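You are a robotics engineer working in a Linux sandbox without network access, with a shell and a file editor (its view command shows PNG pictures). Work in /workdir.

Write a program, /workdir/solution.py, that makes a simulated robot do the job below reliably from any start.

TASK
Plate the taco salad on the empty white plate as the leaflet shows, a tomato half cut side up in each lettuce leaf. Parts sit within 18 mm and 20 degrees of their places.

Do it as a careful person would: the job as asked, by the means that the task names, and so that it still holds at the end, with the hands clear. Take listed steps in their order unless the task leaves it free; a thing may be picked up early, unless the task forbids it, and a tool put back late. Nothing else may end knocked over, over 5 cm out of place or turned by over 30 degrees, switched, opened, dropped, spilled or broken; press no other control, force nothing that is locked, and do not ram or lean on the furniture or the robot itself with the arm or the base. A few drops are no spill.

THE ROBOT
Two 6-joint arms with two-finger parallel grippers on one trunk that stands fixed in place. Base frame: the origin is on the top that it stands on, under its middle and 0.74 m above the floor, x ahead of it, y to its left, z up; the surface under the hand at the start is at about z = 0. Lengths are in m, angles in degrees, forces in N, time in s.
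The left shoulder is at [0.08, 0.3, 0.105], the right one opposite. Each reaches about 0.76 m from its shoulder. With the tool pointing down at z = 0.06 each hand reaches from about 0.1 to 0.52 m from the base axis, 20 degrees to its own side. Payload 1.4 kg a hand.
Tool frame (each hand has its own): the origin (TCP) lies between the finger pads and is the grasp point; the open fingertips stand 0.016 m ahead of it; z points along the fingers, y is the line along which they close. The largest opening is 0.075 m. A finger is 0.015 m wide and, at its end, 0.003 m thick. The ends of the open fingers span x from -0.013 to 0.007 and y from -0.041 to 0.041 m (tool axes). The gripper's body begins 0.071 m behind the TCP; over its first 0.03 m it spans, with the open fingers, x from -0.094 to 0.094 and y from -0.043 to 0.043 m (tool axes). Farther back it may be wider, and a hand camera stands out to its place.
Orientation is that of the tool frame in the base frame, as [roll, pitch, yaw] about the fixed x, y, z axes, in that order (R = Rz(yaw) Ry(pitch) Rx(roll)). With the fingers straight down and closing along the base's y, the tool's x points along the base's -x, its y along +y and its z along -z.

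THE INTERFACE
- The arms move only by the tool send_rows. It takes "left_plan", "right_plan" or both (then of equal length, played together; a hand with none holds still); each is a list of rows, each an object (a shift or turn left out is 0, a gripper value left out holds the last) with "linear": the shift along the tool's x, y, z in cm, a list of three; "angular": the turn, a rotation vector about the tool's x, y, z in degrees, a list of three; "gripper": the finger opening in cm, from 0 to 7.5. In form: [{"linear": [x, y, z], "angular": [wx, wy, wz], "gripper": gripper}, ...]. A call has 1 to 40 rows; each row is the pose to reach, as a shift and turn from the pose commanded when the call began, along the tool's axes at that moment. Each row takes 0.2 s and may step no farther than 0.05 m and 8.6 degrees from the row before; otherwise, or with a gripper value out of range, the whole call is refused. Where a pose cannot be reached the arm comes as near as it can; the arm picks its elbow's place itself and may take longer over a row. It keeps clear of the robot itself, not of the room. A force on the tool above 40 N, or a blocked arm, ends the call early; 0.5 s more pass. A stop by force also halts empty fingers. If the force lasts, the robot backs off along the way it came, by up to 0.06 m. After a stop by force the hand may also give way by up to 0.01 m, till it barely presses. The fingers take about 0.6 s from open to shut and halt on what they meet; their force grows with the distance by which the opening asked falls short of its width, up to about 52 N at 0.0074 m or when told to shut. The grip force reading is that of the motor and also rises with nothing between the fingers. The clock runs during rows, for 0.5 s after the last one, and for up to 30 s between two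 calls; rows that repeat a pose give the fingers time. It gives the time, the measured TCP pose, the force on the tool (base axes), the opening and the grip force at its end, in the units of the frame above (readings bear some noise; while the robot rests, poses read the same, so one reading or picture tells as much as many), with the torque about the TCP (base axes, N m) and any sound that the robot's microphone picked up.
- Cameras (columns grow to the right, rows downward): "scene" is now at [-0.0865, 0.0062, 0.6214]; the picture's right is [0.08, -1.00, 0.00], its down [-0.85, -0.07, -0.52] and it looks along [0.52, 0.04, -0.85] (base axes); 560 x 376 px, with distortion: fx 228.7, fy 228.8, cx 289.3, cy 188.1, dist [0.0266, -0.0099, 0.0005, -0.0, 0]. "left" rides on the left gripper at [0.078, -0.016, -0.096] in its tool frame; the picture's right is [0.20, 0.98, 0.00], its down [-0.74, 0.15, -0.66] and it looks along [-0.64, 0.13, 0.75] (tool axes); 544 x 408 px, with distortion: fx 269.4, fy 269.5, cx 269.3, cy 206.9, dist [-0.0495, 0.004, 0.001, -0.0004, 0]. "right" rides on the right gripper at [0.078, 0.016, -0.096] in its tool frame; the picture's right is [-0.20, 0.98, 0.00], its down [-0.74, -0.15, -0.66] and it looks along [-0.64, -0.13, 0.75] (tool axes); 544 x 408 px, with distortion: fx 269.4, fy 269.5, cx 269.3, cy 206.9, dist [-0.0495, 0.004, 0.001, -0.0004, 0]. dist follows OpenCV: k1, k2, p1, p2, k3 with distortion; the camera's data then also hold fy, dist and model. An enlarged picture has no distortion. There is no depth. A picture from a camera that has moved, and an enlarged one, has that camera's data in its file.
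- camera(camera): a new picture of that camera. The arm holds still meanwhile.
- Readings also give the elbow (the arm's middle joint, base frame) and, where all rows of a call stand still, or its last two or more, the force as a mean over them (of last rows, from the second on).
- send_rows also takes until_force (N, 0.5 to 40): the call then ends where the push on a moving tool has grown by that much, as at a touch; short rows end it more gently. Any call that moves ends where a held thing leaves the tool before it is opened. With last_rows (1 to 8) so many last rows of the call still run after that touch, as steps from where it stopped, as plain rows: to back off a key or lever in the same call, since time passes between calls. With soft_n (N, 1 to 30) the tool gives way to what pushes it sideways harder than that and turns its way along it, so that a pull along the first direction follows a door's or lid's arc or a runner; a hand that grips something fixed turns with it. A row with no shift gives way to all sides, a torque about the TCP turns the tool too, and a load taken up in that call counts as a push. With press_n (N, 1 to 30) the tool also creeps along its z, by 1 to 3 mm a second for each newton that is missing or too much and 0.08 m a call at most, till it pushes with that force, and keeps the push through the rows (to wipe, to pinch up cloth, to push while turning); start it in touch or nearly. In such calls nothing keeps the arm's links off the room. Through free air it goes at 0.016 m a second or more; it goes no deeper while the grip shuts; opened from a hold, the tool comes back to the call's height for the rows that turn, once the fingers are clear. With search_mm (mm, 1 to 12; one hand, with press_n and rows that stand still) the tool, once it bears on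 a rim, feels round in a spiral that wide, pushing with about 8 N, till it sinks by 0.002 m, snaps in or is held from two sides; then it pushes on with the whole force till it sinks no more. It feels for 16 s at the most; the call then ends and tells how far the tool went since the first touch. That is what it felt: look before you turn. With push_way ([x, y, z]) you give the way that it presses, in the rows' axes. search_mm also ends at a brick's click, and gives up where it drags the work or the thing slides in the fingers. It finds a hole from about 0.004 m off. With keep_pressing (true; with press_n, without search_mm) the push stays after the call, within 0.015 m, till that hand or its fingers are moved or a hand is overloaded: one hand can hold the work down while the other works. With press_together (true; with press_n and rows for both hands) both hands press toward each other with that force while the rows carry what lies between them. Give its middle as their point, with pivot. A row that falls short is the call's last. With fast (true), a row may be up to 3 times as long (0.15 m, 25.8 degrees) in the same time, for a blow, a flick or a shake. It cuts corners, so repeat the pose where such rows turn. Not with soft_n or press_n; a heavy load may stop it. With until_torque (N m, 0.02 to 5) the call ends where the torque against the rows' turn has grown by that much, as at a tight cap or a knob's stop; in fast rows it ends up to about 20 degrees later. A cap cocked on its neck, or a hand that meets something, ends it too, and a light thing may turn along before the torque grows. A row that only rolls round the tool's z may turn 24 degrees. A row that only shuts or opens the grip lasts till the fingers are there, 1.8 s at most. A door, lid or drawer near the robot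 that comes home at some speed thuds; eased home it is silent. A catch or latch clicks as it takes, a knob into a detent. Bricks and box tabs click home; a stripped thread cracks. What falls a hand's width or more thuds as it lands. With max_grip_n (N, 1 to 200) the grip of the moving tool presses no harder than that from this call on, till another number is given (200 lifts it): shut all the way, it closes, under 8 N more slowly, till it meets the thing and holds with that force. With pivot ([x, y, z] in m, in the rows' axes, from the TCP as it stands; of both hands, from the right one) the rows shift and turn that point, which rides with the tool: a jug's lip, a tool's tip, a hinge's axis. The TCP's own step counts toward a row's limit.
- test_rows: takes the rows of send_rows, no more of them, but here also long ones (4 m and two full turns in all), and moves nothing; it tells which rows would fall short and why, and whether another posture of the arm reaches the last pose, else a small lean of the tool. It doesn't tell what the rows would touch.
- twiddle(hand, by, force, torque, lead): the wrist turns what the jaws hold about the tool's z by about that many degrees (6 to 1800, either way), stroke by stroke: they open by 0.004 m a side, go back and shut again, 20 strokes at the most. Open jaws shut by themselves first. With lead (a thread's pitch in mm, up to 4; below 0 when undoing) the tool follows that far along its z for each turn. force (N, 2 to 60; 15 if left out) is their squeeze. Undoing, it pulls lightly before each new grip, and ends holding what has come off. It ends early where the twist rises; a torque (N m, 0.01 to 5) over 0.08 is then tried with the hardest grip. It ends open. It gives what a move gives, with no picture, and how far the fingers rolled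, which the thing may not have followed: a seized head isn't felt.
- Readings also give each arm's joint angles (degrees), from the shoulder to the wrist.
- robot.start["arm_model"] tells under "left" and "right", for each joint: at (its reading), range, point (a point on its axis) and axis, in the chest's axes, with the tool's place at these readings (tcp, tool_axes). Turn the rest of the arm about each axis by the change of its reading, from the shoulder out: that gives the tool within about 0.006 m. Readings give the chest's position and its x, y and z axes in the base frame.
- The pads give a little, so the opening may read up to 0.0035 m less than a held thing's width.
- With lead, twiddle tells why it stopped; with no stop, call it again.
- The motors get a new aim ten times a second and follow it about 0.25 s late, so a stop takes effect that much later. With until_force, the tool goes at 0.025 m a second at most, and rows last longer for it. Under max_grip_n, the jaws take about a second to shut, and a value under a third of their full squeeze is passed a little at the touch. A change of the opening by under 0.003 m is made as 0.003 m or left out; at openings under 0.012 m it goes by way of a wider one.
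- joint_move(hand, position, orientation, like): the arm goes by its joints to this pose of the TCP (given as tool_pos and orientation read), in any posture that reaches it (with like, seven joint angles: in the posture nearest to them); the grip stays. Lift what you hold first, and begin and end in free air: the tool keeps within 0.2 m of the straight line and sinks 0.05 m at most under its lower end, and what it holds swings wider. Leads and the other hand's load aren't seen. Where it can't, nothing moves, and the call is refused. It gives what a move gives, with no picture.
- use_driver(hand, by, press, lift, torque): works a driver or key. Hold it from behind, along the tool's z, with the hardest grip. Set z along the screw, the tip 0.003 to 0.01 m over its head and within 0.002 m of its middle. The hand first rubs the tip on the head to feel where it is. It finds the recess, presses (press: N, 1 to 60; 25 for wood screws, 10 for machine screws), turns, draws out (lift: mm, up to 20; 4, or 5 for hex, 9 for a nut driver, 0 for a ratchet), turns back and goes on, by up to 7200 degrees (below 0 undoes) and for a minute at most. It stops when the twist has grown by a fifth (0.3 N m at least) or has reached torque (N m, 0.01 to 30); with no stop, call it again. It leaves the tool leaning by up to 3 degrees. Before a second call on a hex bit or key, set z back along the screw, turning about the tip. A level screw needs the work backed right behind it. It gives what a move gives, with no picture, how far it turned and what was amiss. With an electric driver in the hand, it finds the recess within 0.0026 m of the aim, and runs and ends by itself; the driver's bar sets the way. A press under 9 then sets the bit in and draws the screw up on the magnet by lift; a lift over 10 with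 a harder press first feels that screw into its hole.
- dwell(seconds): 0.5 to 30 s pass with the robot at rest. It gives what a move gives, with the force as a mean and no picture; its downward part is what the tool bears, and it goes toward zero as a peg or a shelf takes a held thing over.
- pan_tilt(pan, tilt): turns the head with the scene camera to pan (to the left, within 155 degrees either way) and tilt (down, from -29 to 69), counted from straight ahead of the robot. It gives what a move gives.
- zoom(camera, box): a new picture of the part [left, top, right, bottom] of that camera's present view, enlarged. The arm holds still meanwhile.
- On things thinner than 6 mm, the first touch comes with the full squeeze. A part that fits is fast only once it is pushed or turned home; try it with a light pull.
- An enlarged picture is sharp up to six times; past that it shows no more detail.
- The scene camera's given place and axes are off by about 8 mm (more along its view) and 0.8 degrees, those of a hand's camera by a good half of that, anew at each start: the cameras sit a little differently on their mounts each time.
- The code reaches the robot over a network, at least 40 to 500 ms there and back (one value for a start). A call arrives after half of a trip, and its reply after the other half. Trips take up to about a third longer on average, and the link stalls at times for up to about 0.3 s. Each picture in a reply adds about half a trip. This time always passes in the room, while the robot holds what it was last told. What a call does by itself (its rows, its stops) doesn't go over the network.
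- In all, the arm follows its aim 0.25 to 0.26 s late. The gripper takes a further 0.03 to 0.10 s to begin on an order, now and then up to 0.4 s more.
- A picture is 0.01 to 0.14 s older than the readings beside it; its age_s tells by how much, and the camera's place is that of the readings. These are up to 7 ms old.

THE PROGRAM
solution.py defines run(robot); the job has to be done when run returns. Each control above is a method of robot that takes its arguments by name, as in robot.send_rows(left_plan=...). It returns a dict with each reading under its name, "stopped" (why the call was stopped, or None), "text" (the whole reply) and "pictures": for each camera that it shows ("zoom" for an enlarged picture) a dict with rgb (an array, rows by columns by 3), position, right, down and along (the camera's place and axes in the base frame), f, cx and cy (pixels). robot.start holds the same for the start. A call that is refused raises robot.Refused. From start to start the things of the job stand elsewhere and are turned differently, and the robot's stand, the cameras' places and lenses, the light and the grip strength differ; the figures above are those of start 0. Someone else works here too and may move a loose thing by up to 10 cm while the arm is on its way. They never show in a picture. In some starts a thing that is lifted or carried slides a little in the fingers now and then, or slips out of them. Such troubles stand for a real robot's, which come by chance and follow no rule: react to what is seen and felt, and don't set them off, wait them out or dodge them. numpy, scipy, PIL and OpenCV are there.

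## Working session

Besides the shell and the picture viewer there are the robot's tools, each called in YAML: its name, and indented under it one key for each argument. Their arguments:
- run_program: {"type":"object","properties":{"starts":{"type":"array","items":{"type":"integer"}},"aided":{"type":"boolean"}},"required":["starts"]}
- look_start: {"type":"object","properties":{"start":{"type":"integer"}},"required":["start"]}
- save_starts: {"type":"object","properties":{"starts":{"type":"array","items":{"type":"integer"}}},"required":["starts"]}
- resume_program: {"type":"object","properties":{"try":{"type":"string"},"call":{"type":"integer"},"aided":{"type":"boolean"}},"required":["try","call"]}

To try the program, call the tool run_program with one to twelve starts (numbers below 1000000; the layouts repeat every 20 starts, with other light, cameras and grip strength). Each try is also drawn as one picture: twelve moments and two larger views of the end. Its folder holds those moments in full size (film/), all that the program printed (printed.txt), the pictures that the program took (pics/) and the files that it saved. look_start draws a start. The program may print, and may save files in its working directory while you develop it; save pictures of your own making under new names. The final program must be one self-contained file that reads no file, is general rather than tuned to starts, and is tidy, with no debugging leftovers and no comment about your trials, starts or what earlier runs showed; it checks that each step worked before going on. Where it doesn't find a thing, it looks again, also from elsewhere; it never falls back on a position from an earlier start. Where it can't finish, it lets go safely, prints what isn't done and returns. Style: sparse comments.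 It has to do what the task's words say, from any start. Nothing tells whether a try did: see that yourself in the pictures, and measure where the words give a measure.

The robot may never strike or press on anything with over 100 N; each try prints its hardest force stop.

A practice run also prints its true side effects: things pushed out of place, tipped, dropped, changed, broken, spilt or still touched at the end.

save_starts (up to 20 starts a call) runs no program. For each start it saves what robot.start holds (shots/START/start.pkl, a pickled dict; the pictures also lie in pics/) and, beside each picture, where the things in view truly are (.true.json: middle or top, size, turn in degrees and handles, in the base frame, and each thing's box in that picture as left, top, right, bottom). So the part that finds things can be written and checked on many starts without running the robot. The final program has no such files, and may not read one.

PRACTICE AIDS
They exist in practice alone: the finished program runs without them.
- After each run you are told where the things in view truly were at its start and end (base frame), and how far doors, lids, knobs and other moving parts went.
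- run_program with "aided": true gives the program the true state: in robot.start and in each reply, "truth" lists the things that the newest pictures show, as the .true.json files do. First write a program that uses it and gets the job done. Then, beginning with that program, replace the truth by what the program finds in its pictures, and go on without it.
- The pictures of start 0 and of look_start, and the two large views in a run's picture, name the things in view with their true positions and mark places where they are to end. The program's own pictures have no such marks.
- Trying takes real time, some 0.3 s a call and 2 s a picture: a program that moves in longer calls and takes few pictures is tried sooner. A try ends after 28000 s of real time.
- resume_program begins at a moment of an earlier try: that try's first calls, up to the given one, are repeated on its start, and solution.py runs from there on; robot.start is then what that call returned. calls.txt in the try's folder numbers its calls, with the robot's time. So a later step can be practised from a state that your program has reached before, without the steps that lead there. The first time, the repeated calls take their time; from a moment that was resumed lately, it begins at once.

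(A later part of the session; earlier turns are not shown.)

```bash
cd /workdir; ls; ls runs | tail -30; wc -l src/*.py; cat build.sh
```

```text
__pycache__
build.sh
dev
pics
runs
shots
solution.py
src
start0
072_start54
073_start54
074_start54
075_start54
076_start54
077_start53
077_start54
077_start56
077_start60
077_start61
077_start62
077_start63
077_start65
077_start67
077_start68
077_start70
077_start72
078_start54
079_start64
079_start66
079_start69
079_start71
079_start73
079_start74
079_start75
079_start77
079_start78
079_start79
079_start82
079_start94
  215 src/a_base.py
  261 src/b_arm.py
  246 src/c_vision.py
  155 src/d_calib.py
  249 src/e_table.py
  231 src/f_plan.py
  418 src/g_main.py
 1775 total
#!/bin/sh
cd /workdir
if [ "$1" = final ]; then cat src/*.py | grep -v '#D$' > solution.py; else cat src/*.py dev/spy.py > solution.py; fi
python -m py_compile solution.py
```

```bash
cd /workdir; cat src/g_main.py
```

```text
# ----------------------------------------------------------------- the job

MOST_TRIES = 5


def name_of(place):
    kind, bearing = place
    return kind if bearing is None else f'{kind} at {bearing} degrees'


class Cook:
    def __init__(self, robot):
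        self.robot = robot
        self.head = Head(robot)
        self.arms = [Arm(robot, side) for side in ('left', 'right')]
        self.table = Table(self.head)
        self.planner = Planner(self.table, self.arms)
        self.tries = {place: 0 for step in STEPS for place in step}
        self.passed = set()

    def park(self):
        """Swings the arms aside, out of the head's sight and out of each other's way."""
        for arm in self.arms:
            for _ in range(3):
                if not arm.parked:
                    arm.parked = arm.move(*self.planner.way(arm, arm.folded(arm.outward * 110 * DEG, 0.28)), grip=0.075)
                if not arm.parked:
                    front = arm.folded(-arm.outward * 0.7, 0.25)
                    arm.move(shifted(arm.tool, 0.3 * (front - arm.tool)[:3, 3] * [1, 1, 0]), speed=0.08)
            if not arm.parked:
                raise Trouble(f'the {arm.side} arm is blocked')

    def find_setting(self):
        """Finds the plate and the leaflet."""
        table = self.table
        for pan, tilt in ((8, 54), (-20, 50), (35, 50), (8, 40)):
            self.robot.pan_tilt(pan=pan, tilt=tilt)
            view = self.head.look()
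            table.plate = find_rim(view)[0]
            table.leaflet = None if table.plate is None else find_leaflet(view, table.plate)
            if table.leaflet is not None:
                self.head.white = plate_colour(view, table.plate)
                return
        raise Trouble('the plate or the leaflet was not found')

    def view_plate(self, arm):
        """Views of the plate from the hand and from the head, taken while the plate stood still."""
        table = self.table
        for _ in range(4):
            x, y, _ = table.plate - arm.chain.base
            shots = []
            for roll, back, height in ((-1.2, 0.07, 0.1), (0.0, 0.08, 0.11), (1.2, 0.07, 0.1), (0.3, 0.075, 0.075)):
                yaw = np.arctan2(y, x) + roll * arm.outward
                tool = pose(rot_z(yaw) @ DOWN, table.plate - back * heading(yaw) + height * UP)
                arm.move(*(self.planner.way(arm, tool) if arm.parked else [tool]))
                shots.append((arm.look(), arm.read))
            self.park()
            moved = table.follow_plate(self.head.look())
            overview = self.head.zoom(ring(0.17, 0.02) + table.plate)
            if max(moved, table.follow_plate(overview)) < 0.008:
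                arm.white = np.mean([plate_colour(view, table.plate) for view, _ in shots], 0)
                return arm, shots, overview
        raise Trouble('the plate does not stand still')

    def prepare(self):
        table = self.table
        self.park()
        self.find_setting()
        calibrate(self.head, [self.view_plate(arm) for arm in self.arms])
        table.follow_plate(self.head.look())
        found = find_leaflet(self.head.view, table.plate)
        table.leaflet = table.leaflet if found is None else found
        table.facing = table_direction(self.head.view, yaw_of(table.leaflet))
        log('facing', table.facing / DEG, round(yaw_of(table.leaflet) / DEG, 1), 'plate', table.plate * 1e3)  #D

    def search_by_hand(self, kind):
        """Looks over the table from the hands, for a part that the head doesn't see."""
        table, planner = self.table, self.planner
        for arm in self.arms:
            side = arm.outward
            to_plate = arm.chain.azimuth(pose(DOWN, table.plate))
            for azimuth, out in ((to_plate, 0.42), (to_plate, 0.2), (-1.2 * side, 0.2), (-0.3 * side, 0.25),
                                 (-0.2 * side, 0.42), (0.3 * side, 0.4), (0.4 * side, 0.2), (1.1 * side, 0.2)):
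                tool = arm.leaned(pose(rot_z(azimuth) @ DOWN, arm.chain.base + out * heading(azimuth) + 0.13 * UP))
                room = min(planner.hand_rooms(tool[None], 0.075, None, tool).min(), planner.wall_room(tool))
                if kind in table.missing() and room > 0.02:
                    arm.move(*planner.way(arm, tool))
                    table.detect([Matcher(arm.look(), tool[:3, 3] * [1, 1, 0])])
            self.park()

    def target(self, place):
        """The pose that the leaflet shows for this place; a tomato's is the middle of the leaf that lies there."""
        kind, bearing = place
        angle = (bearing or 0) * DEG
        out = 0 if bearing is None else CIRCLE
        T = self.table.layout @ pose(rot_z(angle + FACING.get(kind, 0)), out * heading(angle))
        leaf = self.occupant(('leaf', bearing), 1.5) if kind == 'tomato' else None
        if leaf:
            return resting(kind, pose(T[:3, :3], leaf.T[:3, 3]), FLOOR + LEAF_FLOOR)
        return resting(kind, T, FLOOR)

    def fault(self, part, place):
        """How far the part is from this place, as a share of what is allowed."""
        target = self.target(place)
        turn = wrap(yaw_of(part.T) - yaw_of(target), PERIOD[part.kind]) if part.kind in PERIOD else 0.0
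        return max(gap(part.T, target) / 0.018, abs(turn) / (20 * DEG), tilt_of(part.T) / (32 * DEG))

    def occupant(self, place, leeway=None):
        leeway = leeway or (0.82 if place in self.passed or self.tries[place] > 1.9 else 0.62)
        return next((part for part in self.table.parts
                     if part.kind == place[0] and self.fault(part, place) < leeway), None)

    def open_places(self):
        """The places still to be filled in the first step that has any."""
        self.passed |= {place for place in self.tries if self.occupant(place)}
        for step in STEPS:
            places = [place for place in step if not self.occupant(place) and self.tries[place] < MOST_TRIES]
            if places:
                return places
        return []

    def choose(self, places):
        """The next move: the place, the part, the arm, and the spot to stop at if it can't go straight there."""
        table, transfer = self.table, self.planner.transfer
        settled = [self.occupant(place, None if tries < MOST_TRIES else 2) for place, tries in self.tries.items()]
        pairs = [(place, part, self.target(place)) for place in places for part in table.parts
                 if part.kind == place[0] and part not in settled]
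        pairs = ([pair for pair in pairs if gap(pair[1].T, pair[2]) < 0.04]
                 or [pair for pair in pairs if table.on_plate(pair[1].T)] or pairs)
        options = [(transfer(arm, part, target)[0] + 8 * gap(part.T, target), place, part, arm, None)
                   for place, part, target in pairs for arm in self.arms]
        direct = min((option[0] for option in options), default=0)
        for part, (place, _, target) in {pair[1]: pair for pair in pairs}.items():
            if direct > (40 if part.stops or gap(part.T, target) < 0.04 else 7.5) and part.stops < 4:
                spot = self.planner.halfway(part, target)
                options += [(transfer(arm, part, spot, True)[0] + 6 + 8 * gap(part.T, target), place, part, arm, spot)
                            for arm in self.arms]
        log('options', [(round(o[0], 1), o[1][1], o[3].side[0], o[4] is not None) for o in sorted(options, key=lambda o: o[0])[:2]])  #D
        return min(options, key=lambda option: option[0])[1:] if options else None

    def grasp_in_reach(self, arm, part, target, free, keep):
        """The cheapest tool pose on the part at which the arm stays clear of the robot."""
        planner = self.planner
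        for _ in range(8):
            cost, tool = planner.transfer(arm, part, target, free, keep)
            if cost > 80:
                planner.failed = [(which, T, min(weight, 10)) for which, T, weight in planner.failed]
                break
            if planner.body_room(tool) > 0.06 or arm.reaches(*self.way_above(arm, tool), tool):
                return tool
            log('  refused', round(cost, 1), round(self.planner.body_room(tool) * 1e3))  #D
            planner.avoid(arm, tool, 100)
        raise OutOfReach(f'no grasp on the {part.kind} is in reach')

    def way_above(self, arm, tool):
        above = shifted(tool, 0.06 * UP)
        if arm.parked:
            return self.planner.way(arm, above)
        return [shifted(arm.tool, 0.02 * UP), shifted(above, 0.02 * UP), above]

    def hover(self, arm, part, tool):
        """Looks at the part from above this tool pose. A small shift is put down to the hand's reckoning."""
        if not arm.move(*self.way_above(arm, tool)):
            self.planner.avoid(arm, tool, 20)
            raise Trouble(f'the hand did not get above the {part.kind}')
        before, perch = part.T, part.perch
        margin = 0.08 if part.kind in self.table.fallen else 0.04
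        matcher = Matcher(arm.look(part.surroundings(margin)), part.T[:3, 3])
        seen = self.table.track(matcher, part, 0.012, close=True)
        log('  hover', part.kind, seen, part.verdict, 'shift', (part.T - before)[:3, 3] * 1e3, 'z', round(part.points[:, 2].min() * 1e3, 1), 'tilt', round(tilt_of(part.T) / DEG), truth_of(part))  #D
        keep_view('hover', matcher.view, part, before, arm)  #D
        if seen is False:
            self.table.parts.remove(part)
            self.table.disproved.append(part)
        if seen is False or seen is None and not self.table.on_plate(part.T):
            self.planner.avoid(arm, tool, 3)
            raise Trouble(f'the {part.kind} is not where it was')
        if perch == part.perch == 0 and gap(before, part.T) < 0.028:
            error = (before - part.T)[:3, 3] * [1, 1, 0]
            arm.correct(error)
            part.T = shifted(part.T, error)

    def plan_pick(self, arm, part, target, free):
        """The tool's pose and opening for the grasp, checked by the hand's camera."""
        tool = self.grasp_in_reach(arm, part, target, free, None)
        for _ in range(3):
            self.hover(arm, part, tool)
            planned, tool = tool, self.grasp_in_reach(arm, part, target, free, tool)
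            if gap(tool, arm.tool) < 0.035 and turn_from(planned, tool) < 25 * DEG:
                width = WIDTH[part.kind]
                room = self.planner.hand_rooms(tool[None], width + 0.011, part, part.T).min()
                return tool, width + (0.0102 if room < 0.004 else 2 * min(room + 0.002, 0.011))
        raise Trouble(f'the {part.kind} does not show clearly')

    def pick(self, arm, part, tool, opening):
        arm.move(shifted(tool, -0.04 * tool[:3, 2]), grip=opening, speed=0.1)
        there = arm.approach(tool, -0.02 * tool[:3, 2])
        high = arm.tool[2, 3] - tool[2, 3]
        there = there and high < (0.009 if part.kind == 'bowl' else 0.014)
        if there and high > 0.004 and part.kind != 'bowl':
            part.T = shifted(part.T, high * UP)
        if there:
            close_on(arm, part, tool)
        held = there and holding(arm, part)
        log('  shut', held, arm.width, arm.squeeze, 'tilt', slant(tool), 'opening', round(opening * 1e3), 'elbow', round(arm.chain.inverse(tool)[2] / DEG))  #D
        if not held:
            self.planner.avoid(arm, tool, 3)
            raise Trouble(f'the fingers missed the {part.kind}')

    def in_hand(self, arm, part, grasp, view):
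        """The grasp as the hand's camera shows it. Its distance from the camera is taken as known."""
        expected = arm.tool @ inv(grasp)
        matcher = Matcher(view, expected[:3, 3])
        sight = (expected - view.T)[:3, 3] / np.linalg.norm((expected - view.T)[:3, 3])
        loose = 0.12 if part.kind in PERIOD else 0.03

        def cost(poses):
            slid = (poses - expected)[:, :3, 3]
            return (matcher.misfit(part.kind, poses) + (slid @ sight / 0.006) ** 2
                    + 0.02 * np.log1p((slid ** 2).sum(1) / 0.003 ** 2)
                    + 0.03 * (turn_from(expected, poses) / loose) ** 2)

        T = search(cost, expected, np.repeat([0.004, loose], 3))
        verdict = matcher.verdict(part.kind, T)
        log('  in hand', round(verdict, 2), arm.tool[:3, :3].T @ (T - expected)[:3, 3] * 1e3, np.degrees(arm.tool[:3, :3].T @ rotvec(T[:3, :3] @ expected[:3, :3].T)), arm.width, arm.squeeze, truth_of(Part(part.kind, T)))  #D
        keep_view('hand', view, Part(part.kind, T), expected, arm)  #D
        if verdict > 1.1 and not holding(arm, part):
            raise Trouble(f'the {part.kind} slipped')
        return inv(T) @ arm.tool if verdict <= 1.1 else grasp

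    def carry(self, arm, part, end):
        """Brings the part to above this tool pose."""
        grasp = inv(part.T) @ arm.tool
        for speed in (0.15, 0.06):
            arrived = arm.move(*self.planner.route(arm, part, arm.tool, end), speed=speed)
            part.T = arm.tool @ inv(grasp)
            if arrived:
                return
            if not holding(arm, part):
                raise Trouble(f'the {part.kind} slipped')
        raise Trouble(f'the arm was stopped with the {part.kind}')

    def align(self, arm, view):
        """Corrects the hand's reckoning and its view by the plate's rim. Tells whether the rim is in its place."""
        plate = self.table.plate
        ahead = (PLATE_RIM + plate)[(PLATE_RIM + plate - view.T[:3, 3]) @ view.T[:3, 2] > 0.04]
        due = np.isfinite(sample(woodiness(view), view.project(ahead))).sum() if len(ahead) else 0
        fits = [match_rim(view, plate, arm.tool[:3, 3], *settings)
                for settings in (((0.004, 0.012), (14, 7, 3)), ((0.008, 0.015), (30, 14, 7, 3)))]
        counts = [len(edges[0]) for edges, _ in fits]
        best = int(counts[1] > 1.2 * counts[0])
        error = fits[best][1][:3]
        log('  rim', counts, due, error * 1e3)  #D
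        if counts[best] > max(18, 0.35 * due) and np.linalg.norm(error) < 0.03:
            arm.correct(error)
            view.T, view.height_doubt = shifted(view.T, error), 0.002
            return True
        return due < 30

    def put(self, arm, part, target, free):
        grasp, tool = inv(part.T) @ arm.tool, None
        for _ in range(4):
            planned, (cost, tool) = tool, self.planner.set_down(arm, part, grasp, target, free, tool)
            log('  set down', round(cost, 1), 'tilt', slant(tool), 'lean', round(tilt_of(tool @ inv(grasp)) / DEG), 'off', ((tool @ inv(grasp)) - target)[:3, 3] * 1e3, 'elbow', round(arm.chain.inverse(tool)[2] / DEG), level=1 if planned is not None else 2)  #D
            if cost > 80:
                raise Trouble(f'there is no way to set the {part.kind} down')
            if planned is not None and gap(tool, arm.tool) < 0.025 and turn_from(planned, tool) < 20 * DEG:
                break
            self.carry(arm, part, tool)
            view = arm.look()
            grasp = self.in_hand(arm, part, grasp, view)
            view.blocked |= grown(view.cover(apply(arm.tool @ inv(grasp), SHAPES[part.kind])), 12)
            found = self.align(arm, view)
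            part.T = arm.tool @ inv(grasp)
            if not found and not free:
                raise Trouble('the plate is not where it was')
        self.lower(arm, part, shifted(tool, 0.001 * UP))
        part.T = resting(part.kind, levelled(part.T), apply(target, SHAPES[part.kind])[:, 2].min())
        self.let_go(arm)
        arm.move(shifted(arm.tool, 0.025 * UP), grip=0.075)
        view = arm.look()
        if self.align(arm, view):
            self.table.track(Matcher(view, part.T[:3, 3]), part, 0.005, close=True)
        log('  put', part.verdict, (part.T - target)[:3, 3] * 1e3, 'yaw', round(wrap(yaw_of(part.T) - yaw_of(target), np.pi) / DEG), 'tilt', round(tilt_of(part.T) / DEG), truth_of(part))  #D
        keep_view('put', view, part, target, arm)  #D

    def lower(self, arm, part, tool):
        """Comes down with the part onto this tool pose."""
        grasp = inv(part.T) @ arm.tool
        arm.move(shifted(tool, UP * (arm.tool[2, 3] - tool[2, 3])), speed=0.1)
        arm.approach(tool, 0.014 * UP)
        if holding(arm, part) and arm.tool[2, 3] > tool[2, 3] + 0.009:
            arm.approach(tool, 0.014 * UP)
        part.T = arm.tool @ inv(grasp)
        if holding(arm, part) and arm.tool[2, 3] > tool[2, 3] + 0.014:
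            raise Trouble(f'the {part.kind} did not come down')

    def let_go(self, arm):
        arm.release()
        back = shifted(arm.tool, -0.025 * arm.tool[:3, 2])
        arm.move(back, shifted(back, 0.025 * UP), speed=0.08)

    def put_back(self, arm, part, start):
        """Returns a part that is still held to where it was taken from. Tells whether it got there."""
        with contextlib.suppress(Trouble, self.robot.Refused):
            if holding(arm, part):
                self.carry(arm, part, start)
                self.lower(arm, part, shifted(start, 0.001 * UP))
        return holding(arm, part)

    def bring(self, place, part, arm, spot):
        """Moves the part to its place, or to this spot on the way."""
        table, free = self.table, spot is not None
        target = spot if free else self.target(place)
        tool, opening = self.plan_pick(arm, part, target, free)
        if self.occupant(place) is part:
            self.passed.add(place)
            return
        self.tries[place] += 0 if free else 0.6
        riders = [(other, inv(part.T) @ other.T) for other in table.parts
                  if other.kind == 'tomato' and holds(part, other.T)]
        start = None
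        try:
            self.pick(arm, part, tool, opening)
            start, part.perch = tool, 0.0
            table.fallen.discard(part.kind)
            for rider, _ in riders:
                table.parts.remove(rider)
            self.put(arm, part, target, free)
        except (Trouble, self.robot.Refused):
            if start is not None and not self.put_back(arm, part, start):
                table.parts.remove(part)
                table.fallen.add(part.kind)
            self.let_go(arm)
            raise
        finally:
            for rider, seat in riders * (start is not None):
                rider.T = part.T @ seat
                table.parts.append(rider)

    def undone(self):
        return [place for place in self.tries if not self.occupant(place, 1)]

    def work(self):
        for _ in range(50):
            self.park()
            self.table.survey()
            report(self)  #D
            places = self.open_places()
            if not places:
                return
            choice = self.choose(places)
            if choice is None:
                self.tries[places[0]] += 2
                self.search_by_hand(places[0][0])
                continue
            place, part, arm, spot = choice
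            self.tries[place] += 0.4 if spot is None else 0.2
            part.stops += spot is not None
            try:
                self.bring(*choice)
            except (Trouble, self.robot.Refused) as trouble:
                print(f'{trouble}; looking again')
                if not isinstance(trouble, OutOfReach):
                    arm.errors.clear()


def hook(arm, bowl, tool):
    """Takes the brittle bowl without squeezing it: it hangs by its wall, jammed between the nearly shut fingers."""
    grasp = inv(bowl.T) @ tool
    arm.grip(0.0135)
    if arm.squeeze > 1.3:
        log('  not astride', arm.width, arm.squeeze)  #D
        return
    arm.grip(WIDTH['bowl'])
    log('  narrowed', arm.width, arm.squeeze)  #D
    for goal in (canted(tool, bowl), shifted(canted(tool, bowl), 0.022 * UP)):
        if not arm.move(goal, speed=0.04):
            arm.move(goal, speed=0.04)
        log('  canted', arm.width, arm.squeeze)  #D
    bowl.T = arm.tool @ inv(grasp)


def close_on(arm, part, tool):
    if part.kind == 'bowl':
        hook(arm, part, tool)
    elif part.kind in SQUEEZE:
        arm.grip(0, max_grip_n=SQUEEZE[part.kind])
        arm.settle()
    else:
        arm.pinch(WIDTH[part.kind])


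def holding(arm, part):
    if part.kind == 'bowl':
        return arm.squeeze > 1.8 and arm.width < 0.011
    return arm.squeeze >= TOUCH and -0.011 < arm.width - WIDTH[part.kind] < 0.005


def run(robot):
    robot = Spy(robot)  #D
    cook = Cook(robot)
    atexit.register(final, cook)  #D
    try:
        cook.prepare()
        cook.work()
        if cook.undone():
            cook.tries.update(dict.fromkeys(cook.undone(), MOST_TRIES - 2))
            cook.work()
    except (Trouble, robot.Refused) as trouble:
        print(f'Giving up: {trouble}')
    with contextlib.suppress(Trouble, robot.Refused):
        cook.park()
    undone = [name_of(place) for place in cook.undone()]
    print('Not done: ' + ', '.join(undone) if undone else 'The taco salad is plated.')
    final(cook)  #D
```

```bash
cd /workdir; cat src/f_plan.py
```

```text
# ---------------------------------------------------------------- planning

# The leaflet's steps: each part with its bearing from the plate's middle, counted from the far side.
STEPS = [[('bowl', None)],
         [('leaf', 0), ('leaf', 68), ('leaf', -68)],
         [('tomato', 0), ('tomato', 68), ('tomato', -68)],
         [('sour cream', -156), ('salsa', 156)],
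         [('lime', 115), ('lime', -115)]]
CIRCLE = 0.091
FACING = {'bowl': -90 * DEG, 'leaf': 90 * DEG, 'lime': -90 * DEG}
PERIOD = {'bowl': 360 * DEG, 'leaf': 180 * DEG, 'lime': 360 * DEG}
FOOTPRINT = {'bowl': (0.059, 0.059), 'leaf': (0.0425, 0.023), 'lime': (0.023, 0.014), 'tomato': (0.0155, 0.0155),
             'salsa': (0.0225, 0.0225), 'sour cream': (0.0225, 0.0225)}
WIDTH = {'bowl': 0.007, 'leaf': 0.046, 'lime': 0.042, 'tomato': 0.0304, 'salsa': 0.045, 'sour cream': 0.045}
# The grip force, in N, for the parts that are firm enough to shut on.
SQUEEZE = {'lime': 4, 'salsa': 6, 'sour cream': 6}
# How far a part may lean when it is set down, in degrees.
LEAN = {'bowl': 0, 'leaf': 12, 'lime': 8, 'tomato': 20, 'salsa': 3, 'sour cream': 3}
HAND_BALLS = np.array([[0, 0, 0, 0.025], [-0.004, 0, -0.06, 0.068],
                       [0.071, 0, -0.1, 0.036], [-0.045, 0, -0.092, 0.081]])
NEVER = 1e3


def grasps(kind):
    """Tool poses in the part's frame, by style and spin; those of one style differ by the part's symmetry."""
    def grasp(spin, roll, pitch, point, depth):
        R = rot_z(spin * DEG) @ rot([roll * DEG, 0, 0]) @ rot([0, pitch * DEG, 0]) @ DOWN
        return pose(R, point + R @ [0.002, 0, depth - 0.016])

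    pitches = (-30, -20, -10, 0, 10, 20, 30)
    if kind == 'bowl':
        return np.array([[grasp(fold + side * 90, side * 26, pitch, heading(fold * DEG) * 0.0475 + 0.016 * UP, 0.008)]
                         for fold in np.arange(22.5, 360, 45) for side in (-1, 1) for pitch in (-12, 0, 12)])
    if kind == 'lime':
        return np.array([[grasp(spin, roll, pitch, np.array([0, -0.0045, -0.004]), 0.004)]
                         for spin in (-90, 90) for roll in (-5, 0, 5) for pitch in (-55, -45, *pitches, 45, 55)])
    if kind == 'leaf':
        return np.array([[grasp(spin, roll, pitch, 0.01 * UP, 0.013) for spin in (0, 180)]
                         for roll in (-8, 0, 8) for pitch in pitches])
    if kind == 'tomato':
        return np.array([[grasp(spin, roll, pitch, 0.007 * UP, 0.0095) for spin in range(0, 360, 15)]
                         for roll in (-10, 0, 10) for pitch in (-50, -40, *pitches, 40, 50)])
    return np.array([[grasp(spin, roll, pitch, 0.005 * UP, 0.011) for spin in range(0, 360, 15)]
                     for roll in (-4, 0, 4) for pitch in pitches])


GRASPS = {kind: grasps(kind) for kind in STOCK}


def canted(tools, bowl):
    """The tool poses, leaned away from the bowl about the fingertips till its wall jams between the fingers."""
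    tips = tools @ pose(p=0.016 * UP)
    out = (tips - bowl.T)[..., :3, 3] * [1, 1, 0]
    out /= np.linalg.norm(out, axis=-1, keepdims=True)
    angle = 16 * DEG + np.maximum(0, -out @ bowl.T[:3, 2])
    turn = rot(np.cross(UP, out) * angle[..., None])
    return pose(turn @ tips[..., :3, :3], tips[..., :3, 3]) @ pose(p=-0.016 * UP)


class Planner:
    """Chooses grasps and set-down poses that the arms reach with room to spare."""

    def __init__(self, table, arms):
        self.table, self.arms = table, arms
        self.failed = []

    def avoid(self, arm, tool, cost):
        self.failed.append((arm, tool, cost))

    def body_room(self, tools):
        """Roughly how far the hand stays from the head's post and the arms' feet."""
        balls, rooms = apply(tools, HAND_BALLS[:, :3]), []
        for start, way, radius in [(np.zeros(3), np.array([-0.16, 0, 0.6]), 0.03),
                                   *((arm.chain.base, 0.098 * UP, 0.062) for arm in self.arms)]:
            share = np.clip((balls - start) @ way / (way @ way), 0, 1)
            rooms.append(np.linalg.norm(balls - start - share[..., None] * way, axis=-1) - radius - HAND_BALLS[:, 3])
        return np.min(rooms, (0, -1))

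    def wall_room(self, tools):
        """How far the hand stays from the wall behind the leaflet."""
        ahead = apply(inv(self.table.leaflet) @ tools, np.array([[-0.048, 0, -0.16], [0.0, 0, -0.06]]))[..., 0]
        return SHEET[2, 0] - 0.115 - ahead.max(-1)

    def way(self, arm, goal):
        """Poses that lead high over the table and round the post to this one, drawn in if the wall may be near."""
        stops = [shifted(T, UP * max(0, 0.125 - T[2, 3])) for T in (arm.tool, goal)]
        if self.table.leaflet is None or self.wall_room(arm.between(*stops)).min() < 0.01:
            bearings = [np.arctan2(*(T[:3, 3] - arm.chain.base)[1::-1]) for T in stops]
            stops[1:1] = [arm.folded(arm.outward * max(arm.outward * bearing, -1.0)) for bearing in bearings]
        for i in range(len(stops) - 1, 0, -1):
            leg = arm.between(stops[i - 1], stops[i])
            room = self.body_room(leg)
            if room.min() < min(0.02, room[0] - 0.004, room[-1] - 0.004) and abs(leg[room.argmin(), 1, 3]) < 0.2:
                stops.insert(i, shifted(leg[room.argmin()], [0.04 - room.min(), 0, 0]))
        return [*stops, goal]

    def rooms(self, points, part, around):
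        """How far these sets of points stay from each thing but this part; around is the pose that it has or gets."""
        table = self.table
        x, y, z = np.moveaxis(apply(inv(table.leaflet), points), -1, 0)
        out = np.linalg.norm(points[..., :2] - table.plate[:2], axis=-1)
        rooms = [np.maximum(0.48 * z - 0.88 * x - 0.012, np.abs(y) - 0.22),
                 np.maximum(np.abs(out - 0.142) - 0.004, z - 0.022)]
        for other in table.parts:
            if other is not part and gap(other.T, around) < 0.26:
                a, b = FOOTPRINT[other.kind]
                x, y, _ = np.moveaxis((points - other.T[:3, 3]) @ rot_z(yaw_of(other.T)), -1, 0)
                size = np.hypot(x / a, y / b) + 1e-6
                aside = (size - 1) * size / (np.hypot(x / a ** 2, y / b ** 2) + 1e-6)
                if part and part.kind == 'tomato' and holds(other, around):
                    aside = np.abs(aside) - 0.002
                rooms.append(np.maximum(aside, z - other.points[:, 2].max()))
        return np.min(rooms, -1)

    def hand_rooms(self, tools, opening, part, around):
        """The same for the hand at these poses and on its way there, and for its body over the table."""
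        fingers = np.vstack([finger_points(opening, -1), finger_points(opening, 1)])
        points = apply(tools, np.vstack([BODY, fingers, fingers[::3] - 0.025 * UP]))
        return np.vstack([self.rooms(points, part, around), points[:, :len(BODY), 2].min(1) - 0.015])

    def costs(self, arm, tools, extra, opening, part, around, level, wanted):
        """The cost of each tool pose, from its reach, its tilt and the room round the hand."""
        slack = arm.slack(tools)[1]
        tips = apply(tools, np.array([[x, side * opening / 2, 0.016] for x in (-0.006, 0.005) for side in (-1, 1)]))
        cost = (extra + (np.arccos(-tools[:, 2, 2].clip(-1, 1)) / (22 * DEG)) ** 2 + NEVER * (slack < 0)
                + np.maximum(0, 1 - slack / (6 * DEG)) ** 2 + 4 * np.maximum(0, 1 - slack / (1.5 * DEG)) ** 2
                + (np.maximum(0, 0.012 - np.minimum(self.body_room(tools), self.wall_room(tools))) / 0.007) ** 2
                + (np.maximum(0, level + 0.003 - tips[..., 2].min(1)) / 0.002) ** 2)
        order = np.argsort(cost)
        cost[order[600:]] += NEVER
        order = order[cost[order] < NEVER]
        if len(order):
            rooms = self.hand_rooms(tools[order], opening, part, around)
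            cost[order] += ((np.maximum(0, wanted - rooms.min(0)) / 0.0025) ** 2
                            + (((0.014 - rooms.clip(0, 0.014)) / 0.009) ** 2).sum(0))
        return cost

    def set_down(self, arm, part, grasp, target, free, keep=None):
        """The cheapest way to stand the part on the target with this grasp: its cost and the tool's pose.

        Given a planned pose to keep near, it may twist and lean more, as the grasp is never quite the planned one."""
        kind, width, lean = part.kind, WIDTH[part.kind], LEAN[part.kind]
        period = 15 * DEG if free or kind not in PERIOD else PERIOD[kind]
        spins = wrap(np.arange(round(2 * np.pi / period)) * period)
        twists, sizes = np.zeros(1), [lean / 2, lean] if lean else []
        if keep is not None:
            twists, sizes = np.radians([0, -6, 6] if period > 1 else [0]), [*sizes, lean + 3, lean + 7]
        leans = np.vstack([[0, 0, 0], *(ring(size * DEG, 0, count=8) for size in sizes)])
        nudges = np.zeros((1, 3))
        if kind in ('leaf', 'lime') and not free:
            nudges = np.vstack([nudges, ring(0.0035, 0, count=8)]) @ target[:3, :3].T
        level = apply(target, SHAPES[kind])[:, 2].min()
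        turns = target[:3, :3] @ rot_z(np.add.outer(spins, twists).ravel())
        poses = resting(kind, pose(rot(leans) @ turns[:, None], target[:3, 3]), level)
        poses = shifted(poses[:, :, None], nudges)
        turning = np.add.outer((kind in ('bowl', 'lime')) * np.sqrt(np.abs(spins)), 2.0 * (twists != 0))
        leaning = 1.5 * (np.linalg.norm(leans, axis=1) / (max(lean, 4) * DEG)) ** 2
        extra = (turning.reshape(-1, 1, 1) + leaning[:, None] + 0.7 * nudges.any(1)).ravel()
        tools = poses.reshape(-1, 4, 4) @ grasp
        cost = self.costs(arm, tools, extra + turn_from(keep, tools), width + 0.007, part, target, level, 0.005)
        return cost.min(), tools[cost.argmin()]

    def transfer(self, arm, part, target, free=False, keep=None):
        """The cheapest way for this arm to bring the part to the target: its cost and the tool's pose at the pick."""
        styles = GRASPS[part.kind]
        tools = (part.T @ styles).reshape(-1, 4, 4)
        failed = [(T, cost) for which, T, cost in self.failed if which is arm and gap(T, part.T) < 0.07]
        extra = turn_from(keep, tools) + sum(cost * np.exp(-(turn_from(T, tools) / 0.35) ** 2) for T, cost in failed)
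        setting = WIDTH[part.kind] + 0.011, part, part.T, part.points[:, 2].min(), 0.006
        if part.kind == 'bowl':
            over_lettuce = styles[:, 0, 0, 3] > 0
            extra = extra + over_lettuce + self.costs(arm, canted(tools, part), -4, *setting)
        picks = self.costs(arm, tools, extra, *setting).reshape(styles.shape[:2])
        best = (NEVER, None)
        for style in np.argsort(picks.min(1)):
            if picks[style].min() < best[0]:
                grasp = styles[style, picks[style].argmin()]
                cost = picks[style].min() + self.set_down(arm, part, grasp, target, free)[0]
                if cost < best[0]:
                    best = (cost, part.T @ grasp)
        return best

    def halfway(self, part, target):
        """A free spot that both arms reach, before the plate or on it."""
        table = self.table
        grid = np.array([[x, y, 0.0] for x in np.arange(-0.3, 0.11, 0.015) for y in np.arange(-0.15, 0.151, 0.015)])
        size, out = max(FOOTPRINT[part.kind]), np.linalg.norm(grid, axis=1)
        keep = (out < 0.125 - min(FOOTPRINT[part.kind]) - 0.005) | (out > 0.15 + size) & (grid[:, 0] < 0)
        spots, on_plate = apply(table.layout, grid[keep]), out[keep] < 0.13
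        room = np.array([min([gap(other.T, pose(p=spot)) - max(FOOTPRINT[other.kind]) for other in table.parts
                              if other is not part] + [np.linalg.norm(spot) - 0.08]) for spot in spots])
        far = np.max([np.abs(np.linalg.norm(spots - arm.chain.base, axis=1) - 0.32) for arm in self.arms], 0)
        cost = (far / 0.08) ** 2 + (np.maximum(0, size + 0.03 - room) / 0.015) ** 2 + 1.0 * on_plate
        best = cost.argmin()
        return resting(part.kind, pose(target[:3, :3], spots[best]), FLOOR * on_plate[best])

    def detour(self, arm, part, start, end):
        """The stops of a way between two tool poses that carries the part over as few others as may be."""
        direct, seat = arm.between(start, end), inv(start) @ part.T
        aside = heading(np.arctan2(*(end - start)[1::-1, 3]) + np.pi / 2)
        ways = [[start, end]] + [[start, shifted(middle, by * aside), end] for middle in direct[15:46:15]
                                 for by in np.arange(-0.15, 0.16, 0.03) if abs(by) < gap(start, end) - 0.02]
        paths = [np.concatenate([arm.between(A, B)[::2] for A, B in zip(way, way[1:])]) for way in ways]
        margins = np.array([[arm.slack(path)[1].min() / 5, self.body_room(path).min() - 0.015,
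                             self.wall_room(path).min() - 0.075] for path in paths])
        costs = NEVER * (margins < np.minimum(margins[0] - 0.002, 0)).any(1)
        for i, path in enumerate(paths):
            spots = (path @ seat)[:, :2, 3]
            risk = 1 + 1.0 * (np.abs(np.linalg.norm(spots - self.table.plate[:2], axis=1) - 0.135) < 0.02)
            for other in self.table.parts:
                room = np.linalg.norm(spots - other.T[:2, 3], axis=1) - max(FOOTPRINT[other.kind])
                weight = 0 if other is part else 30 if other.kind == 'bowl' else 6
                risk += weight * np.clip(1 - (room - 0.7 * min(FOOTPRINT[part.kind])) / 0.012, 0, 1)
            costs[i] += np.linalg.norm(np.diff(spots, axis=0), axis=1) @ risk[1:] + 0.05 * (i > 0)
        log('  detour', costs.argmin(), round(costs[0], 2), round(costs.min(), 2), level=1 if costs.argmin() else 2)  #D
        return ways[costs.argmin()]

    def route(self, arm, part, start, end):
        """Poses that carry the part low from above one tool pose to above another."""
        grasp, stops = inv(part.T) @ start, self.detour(arm, part, start, end)
        shape = apply(inv(grasp), SHAPES[part.kind][::4])
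        sag = np.clip(arm.aim[2, 3] - arm.read[2, 3] + 0.002, 0.011, 0.025)
        for height in sag + np.array([0.031, 0.046, 0.069]):
            raised = [shifted(T, UP * (height - apply(T, shape)[:, 2].min())) for T in stops]
            path = arm.leaned(np.concatenate([arm.between(A, B)[2::3] for A, B in zip(raised, raised[1:])]))
            if all(self.rooms(apply(T, shape), part, T).min() > 0.007
                   and self.hand_rooms(T[None], arm.width, part, T).min() > 0.007 for T in shifted(path, -sag * UP)):
                break
        return raised
```

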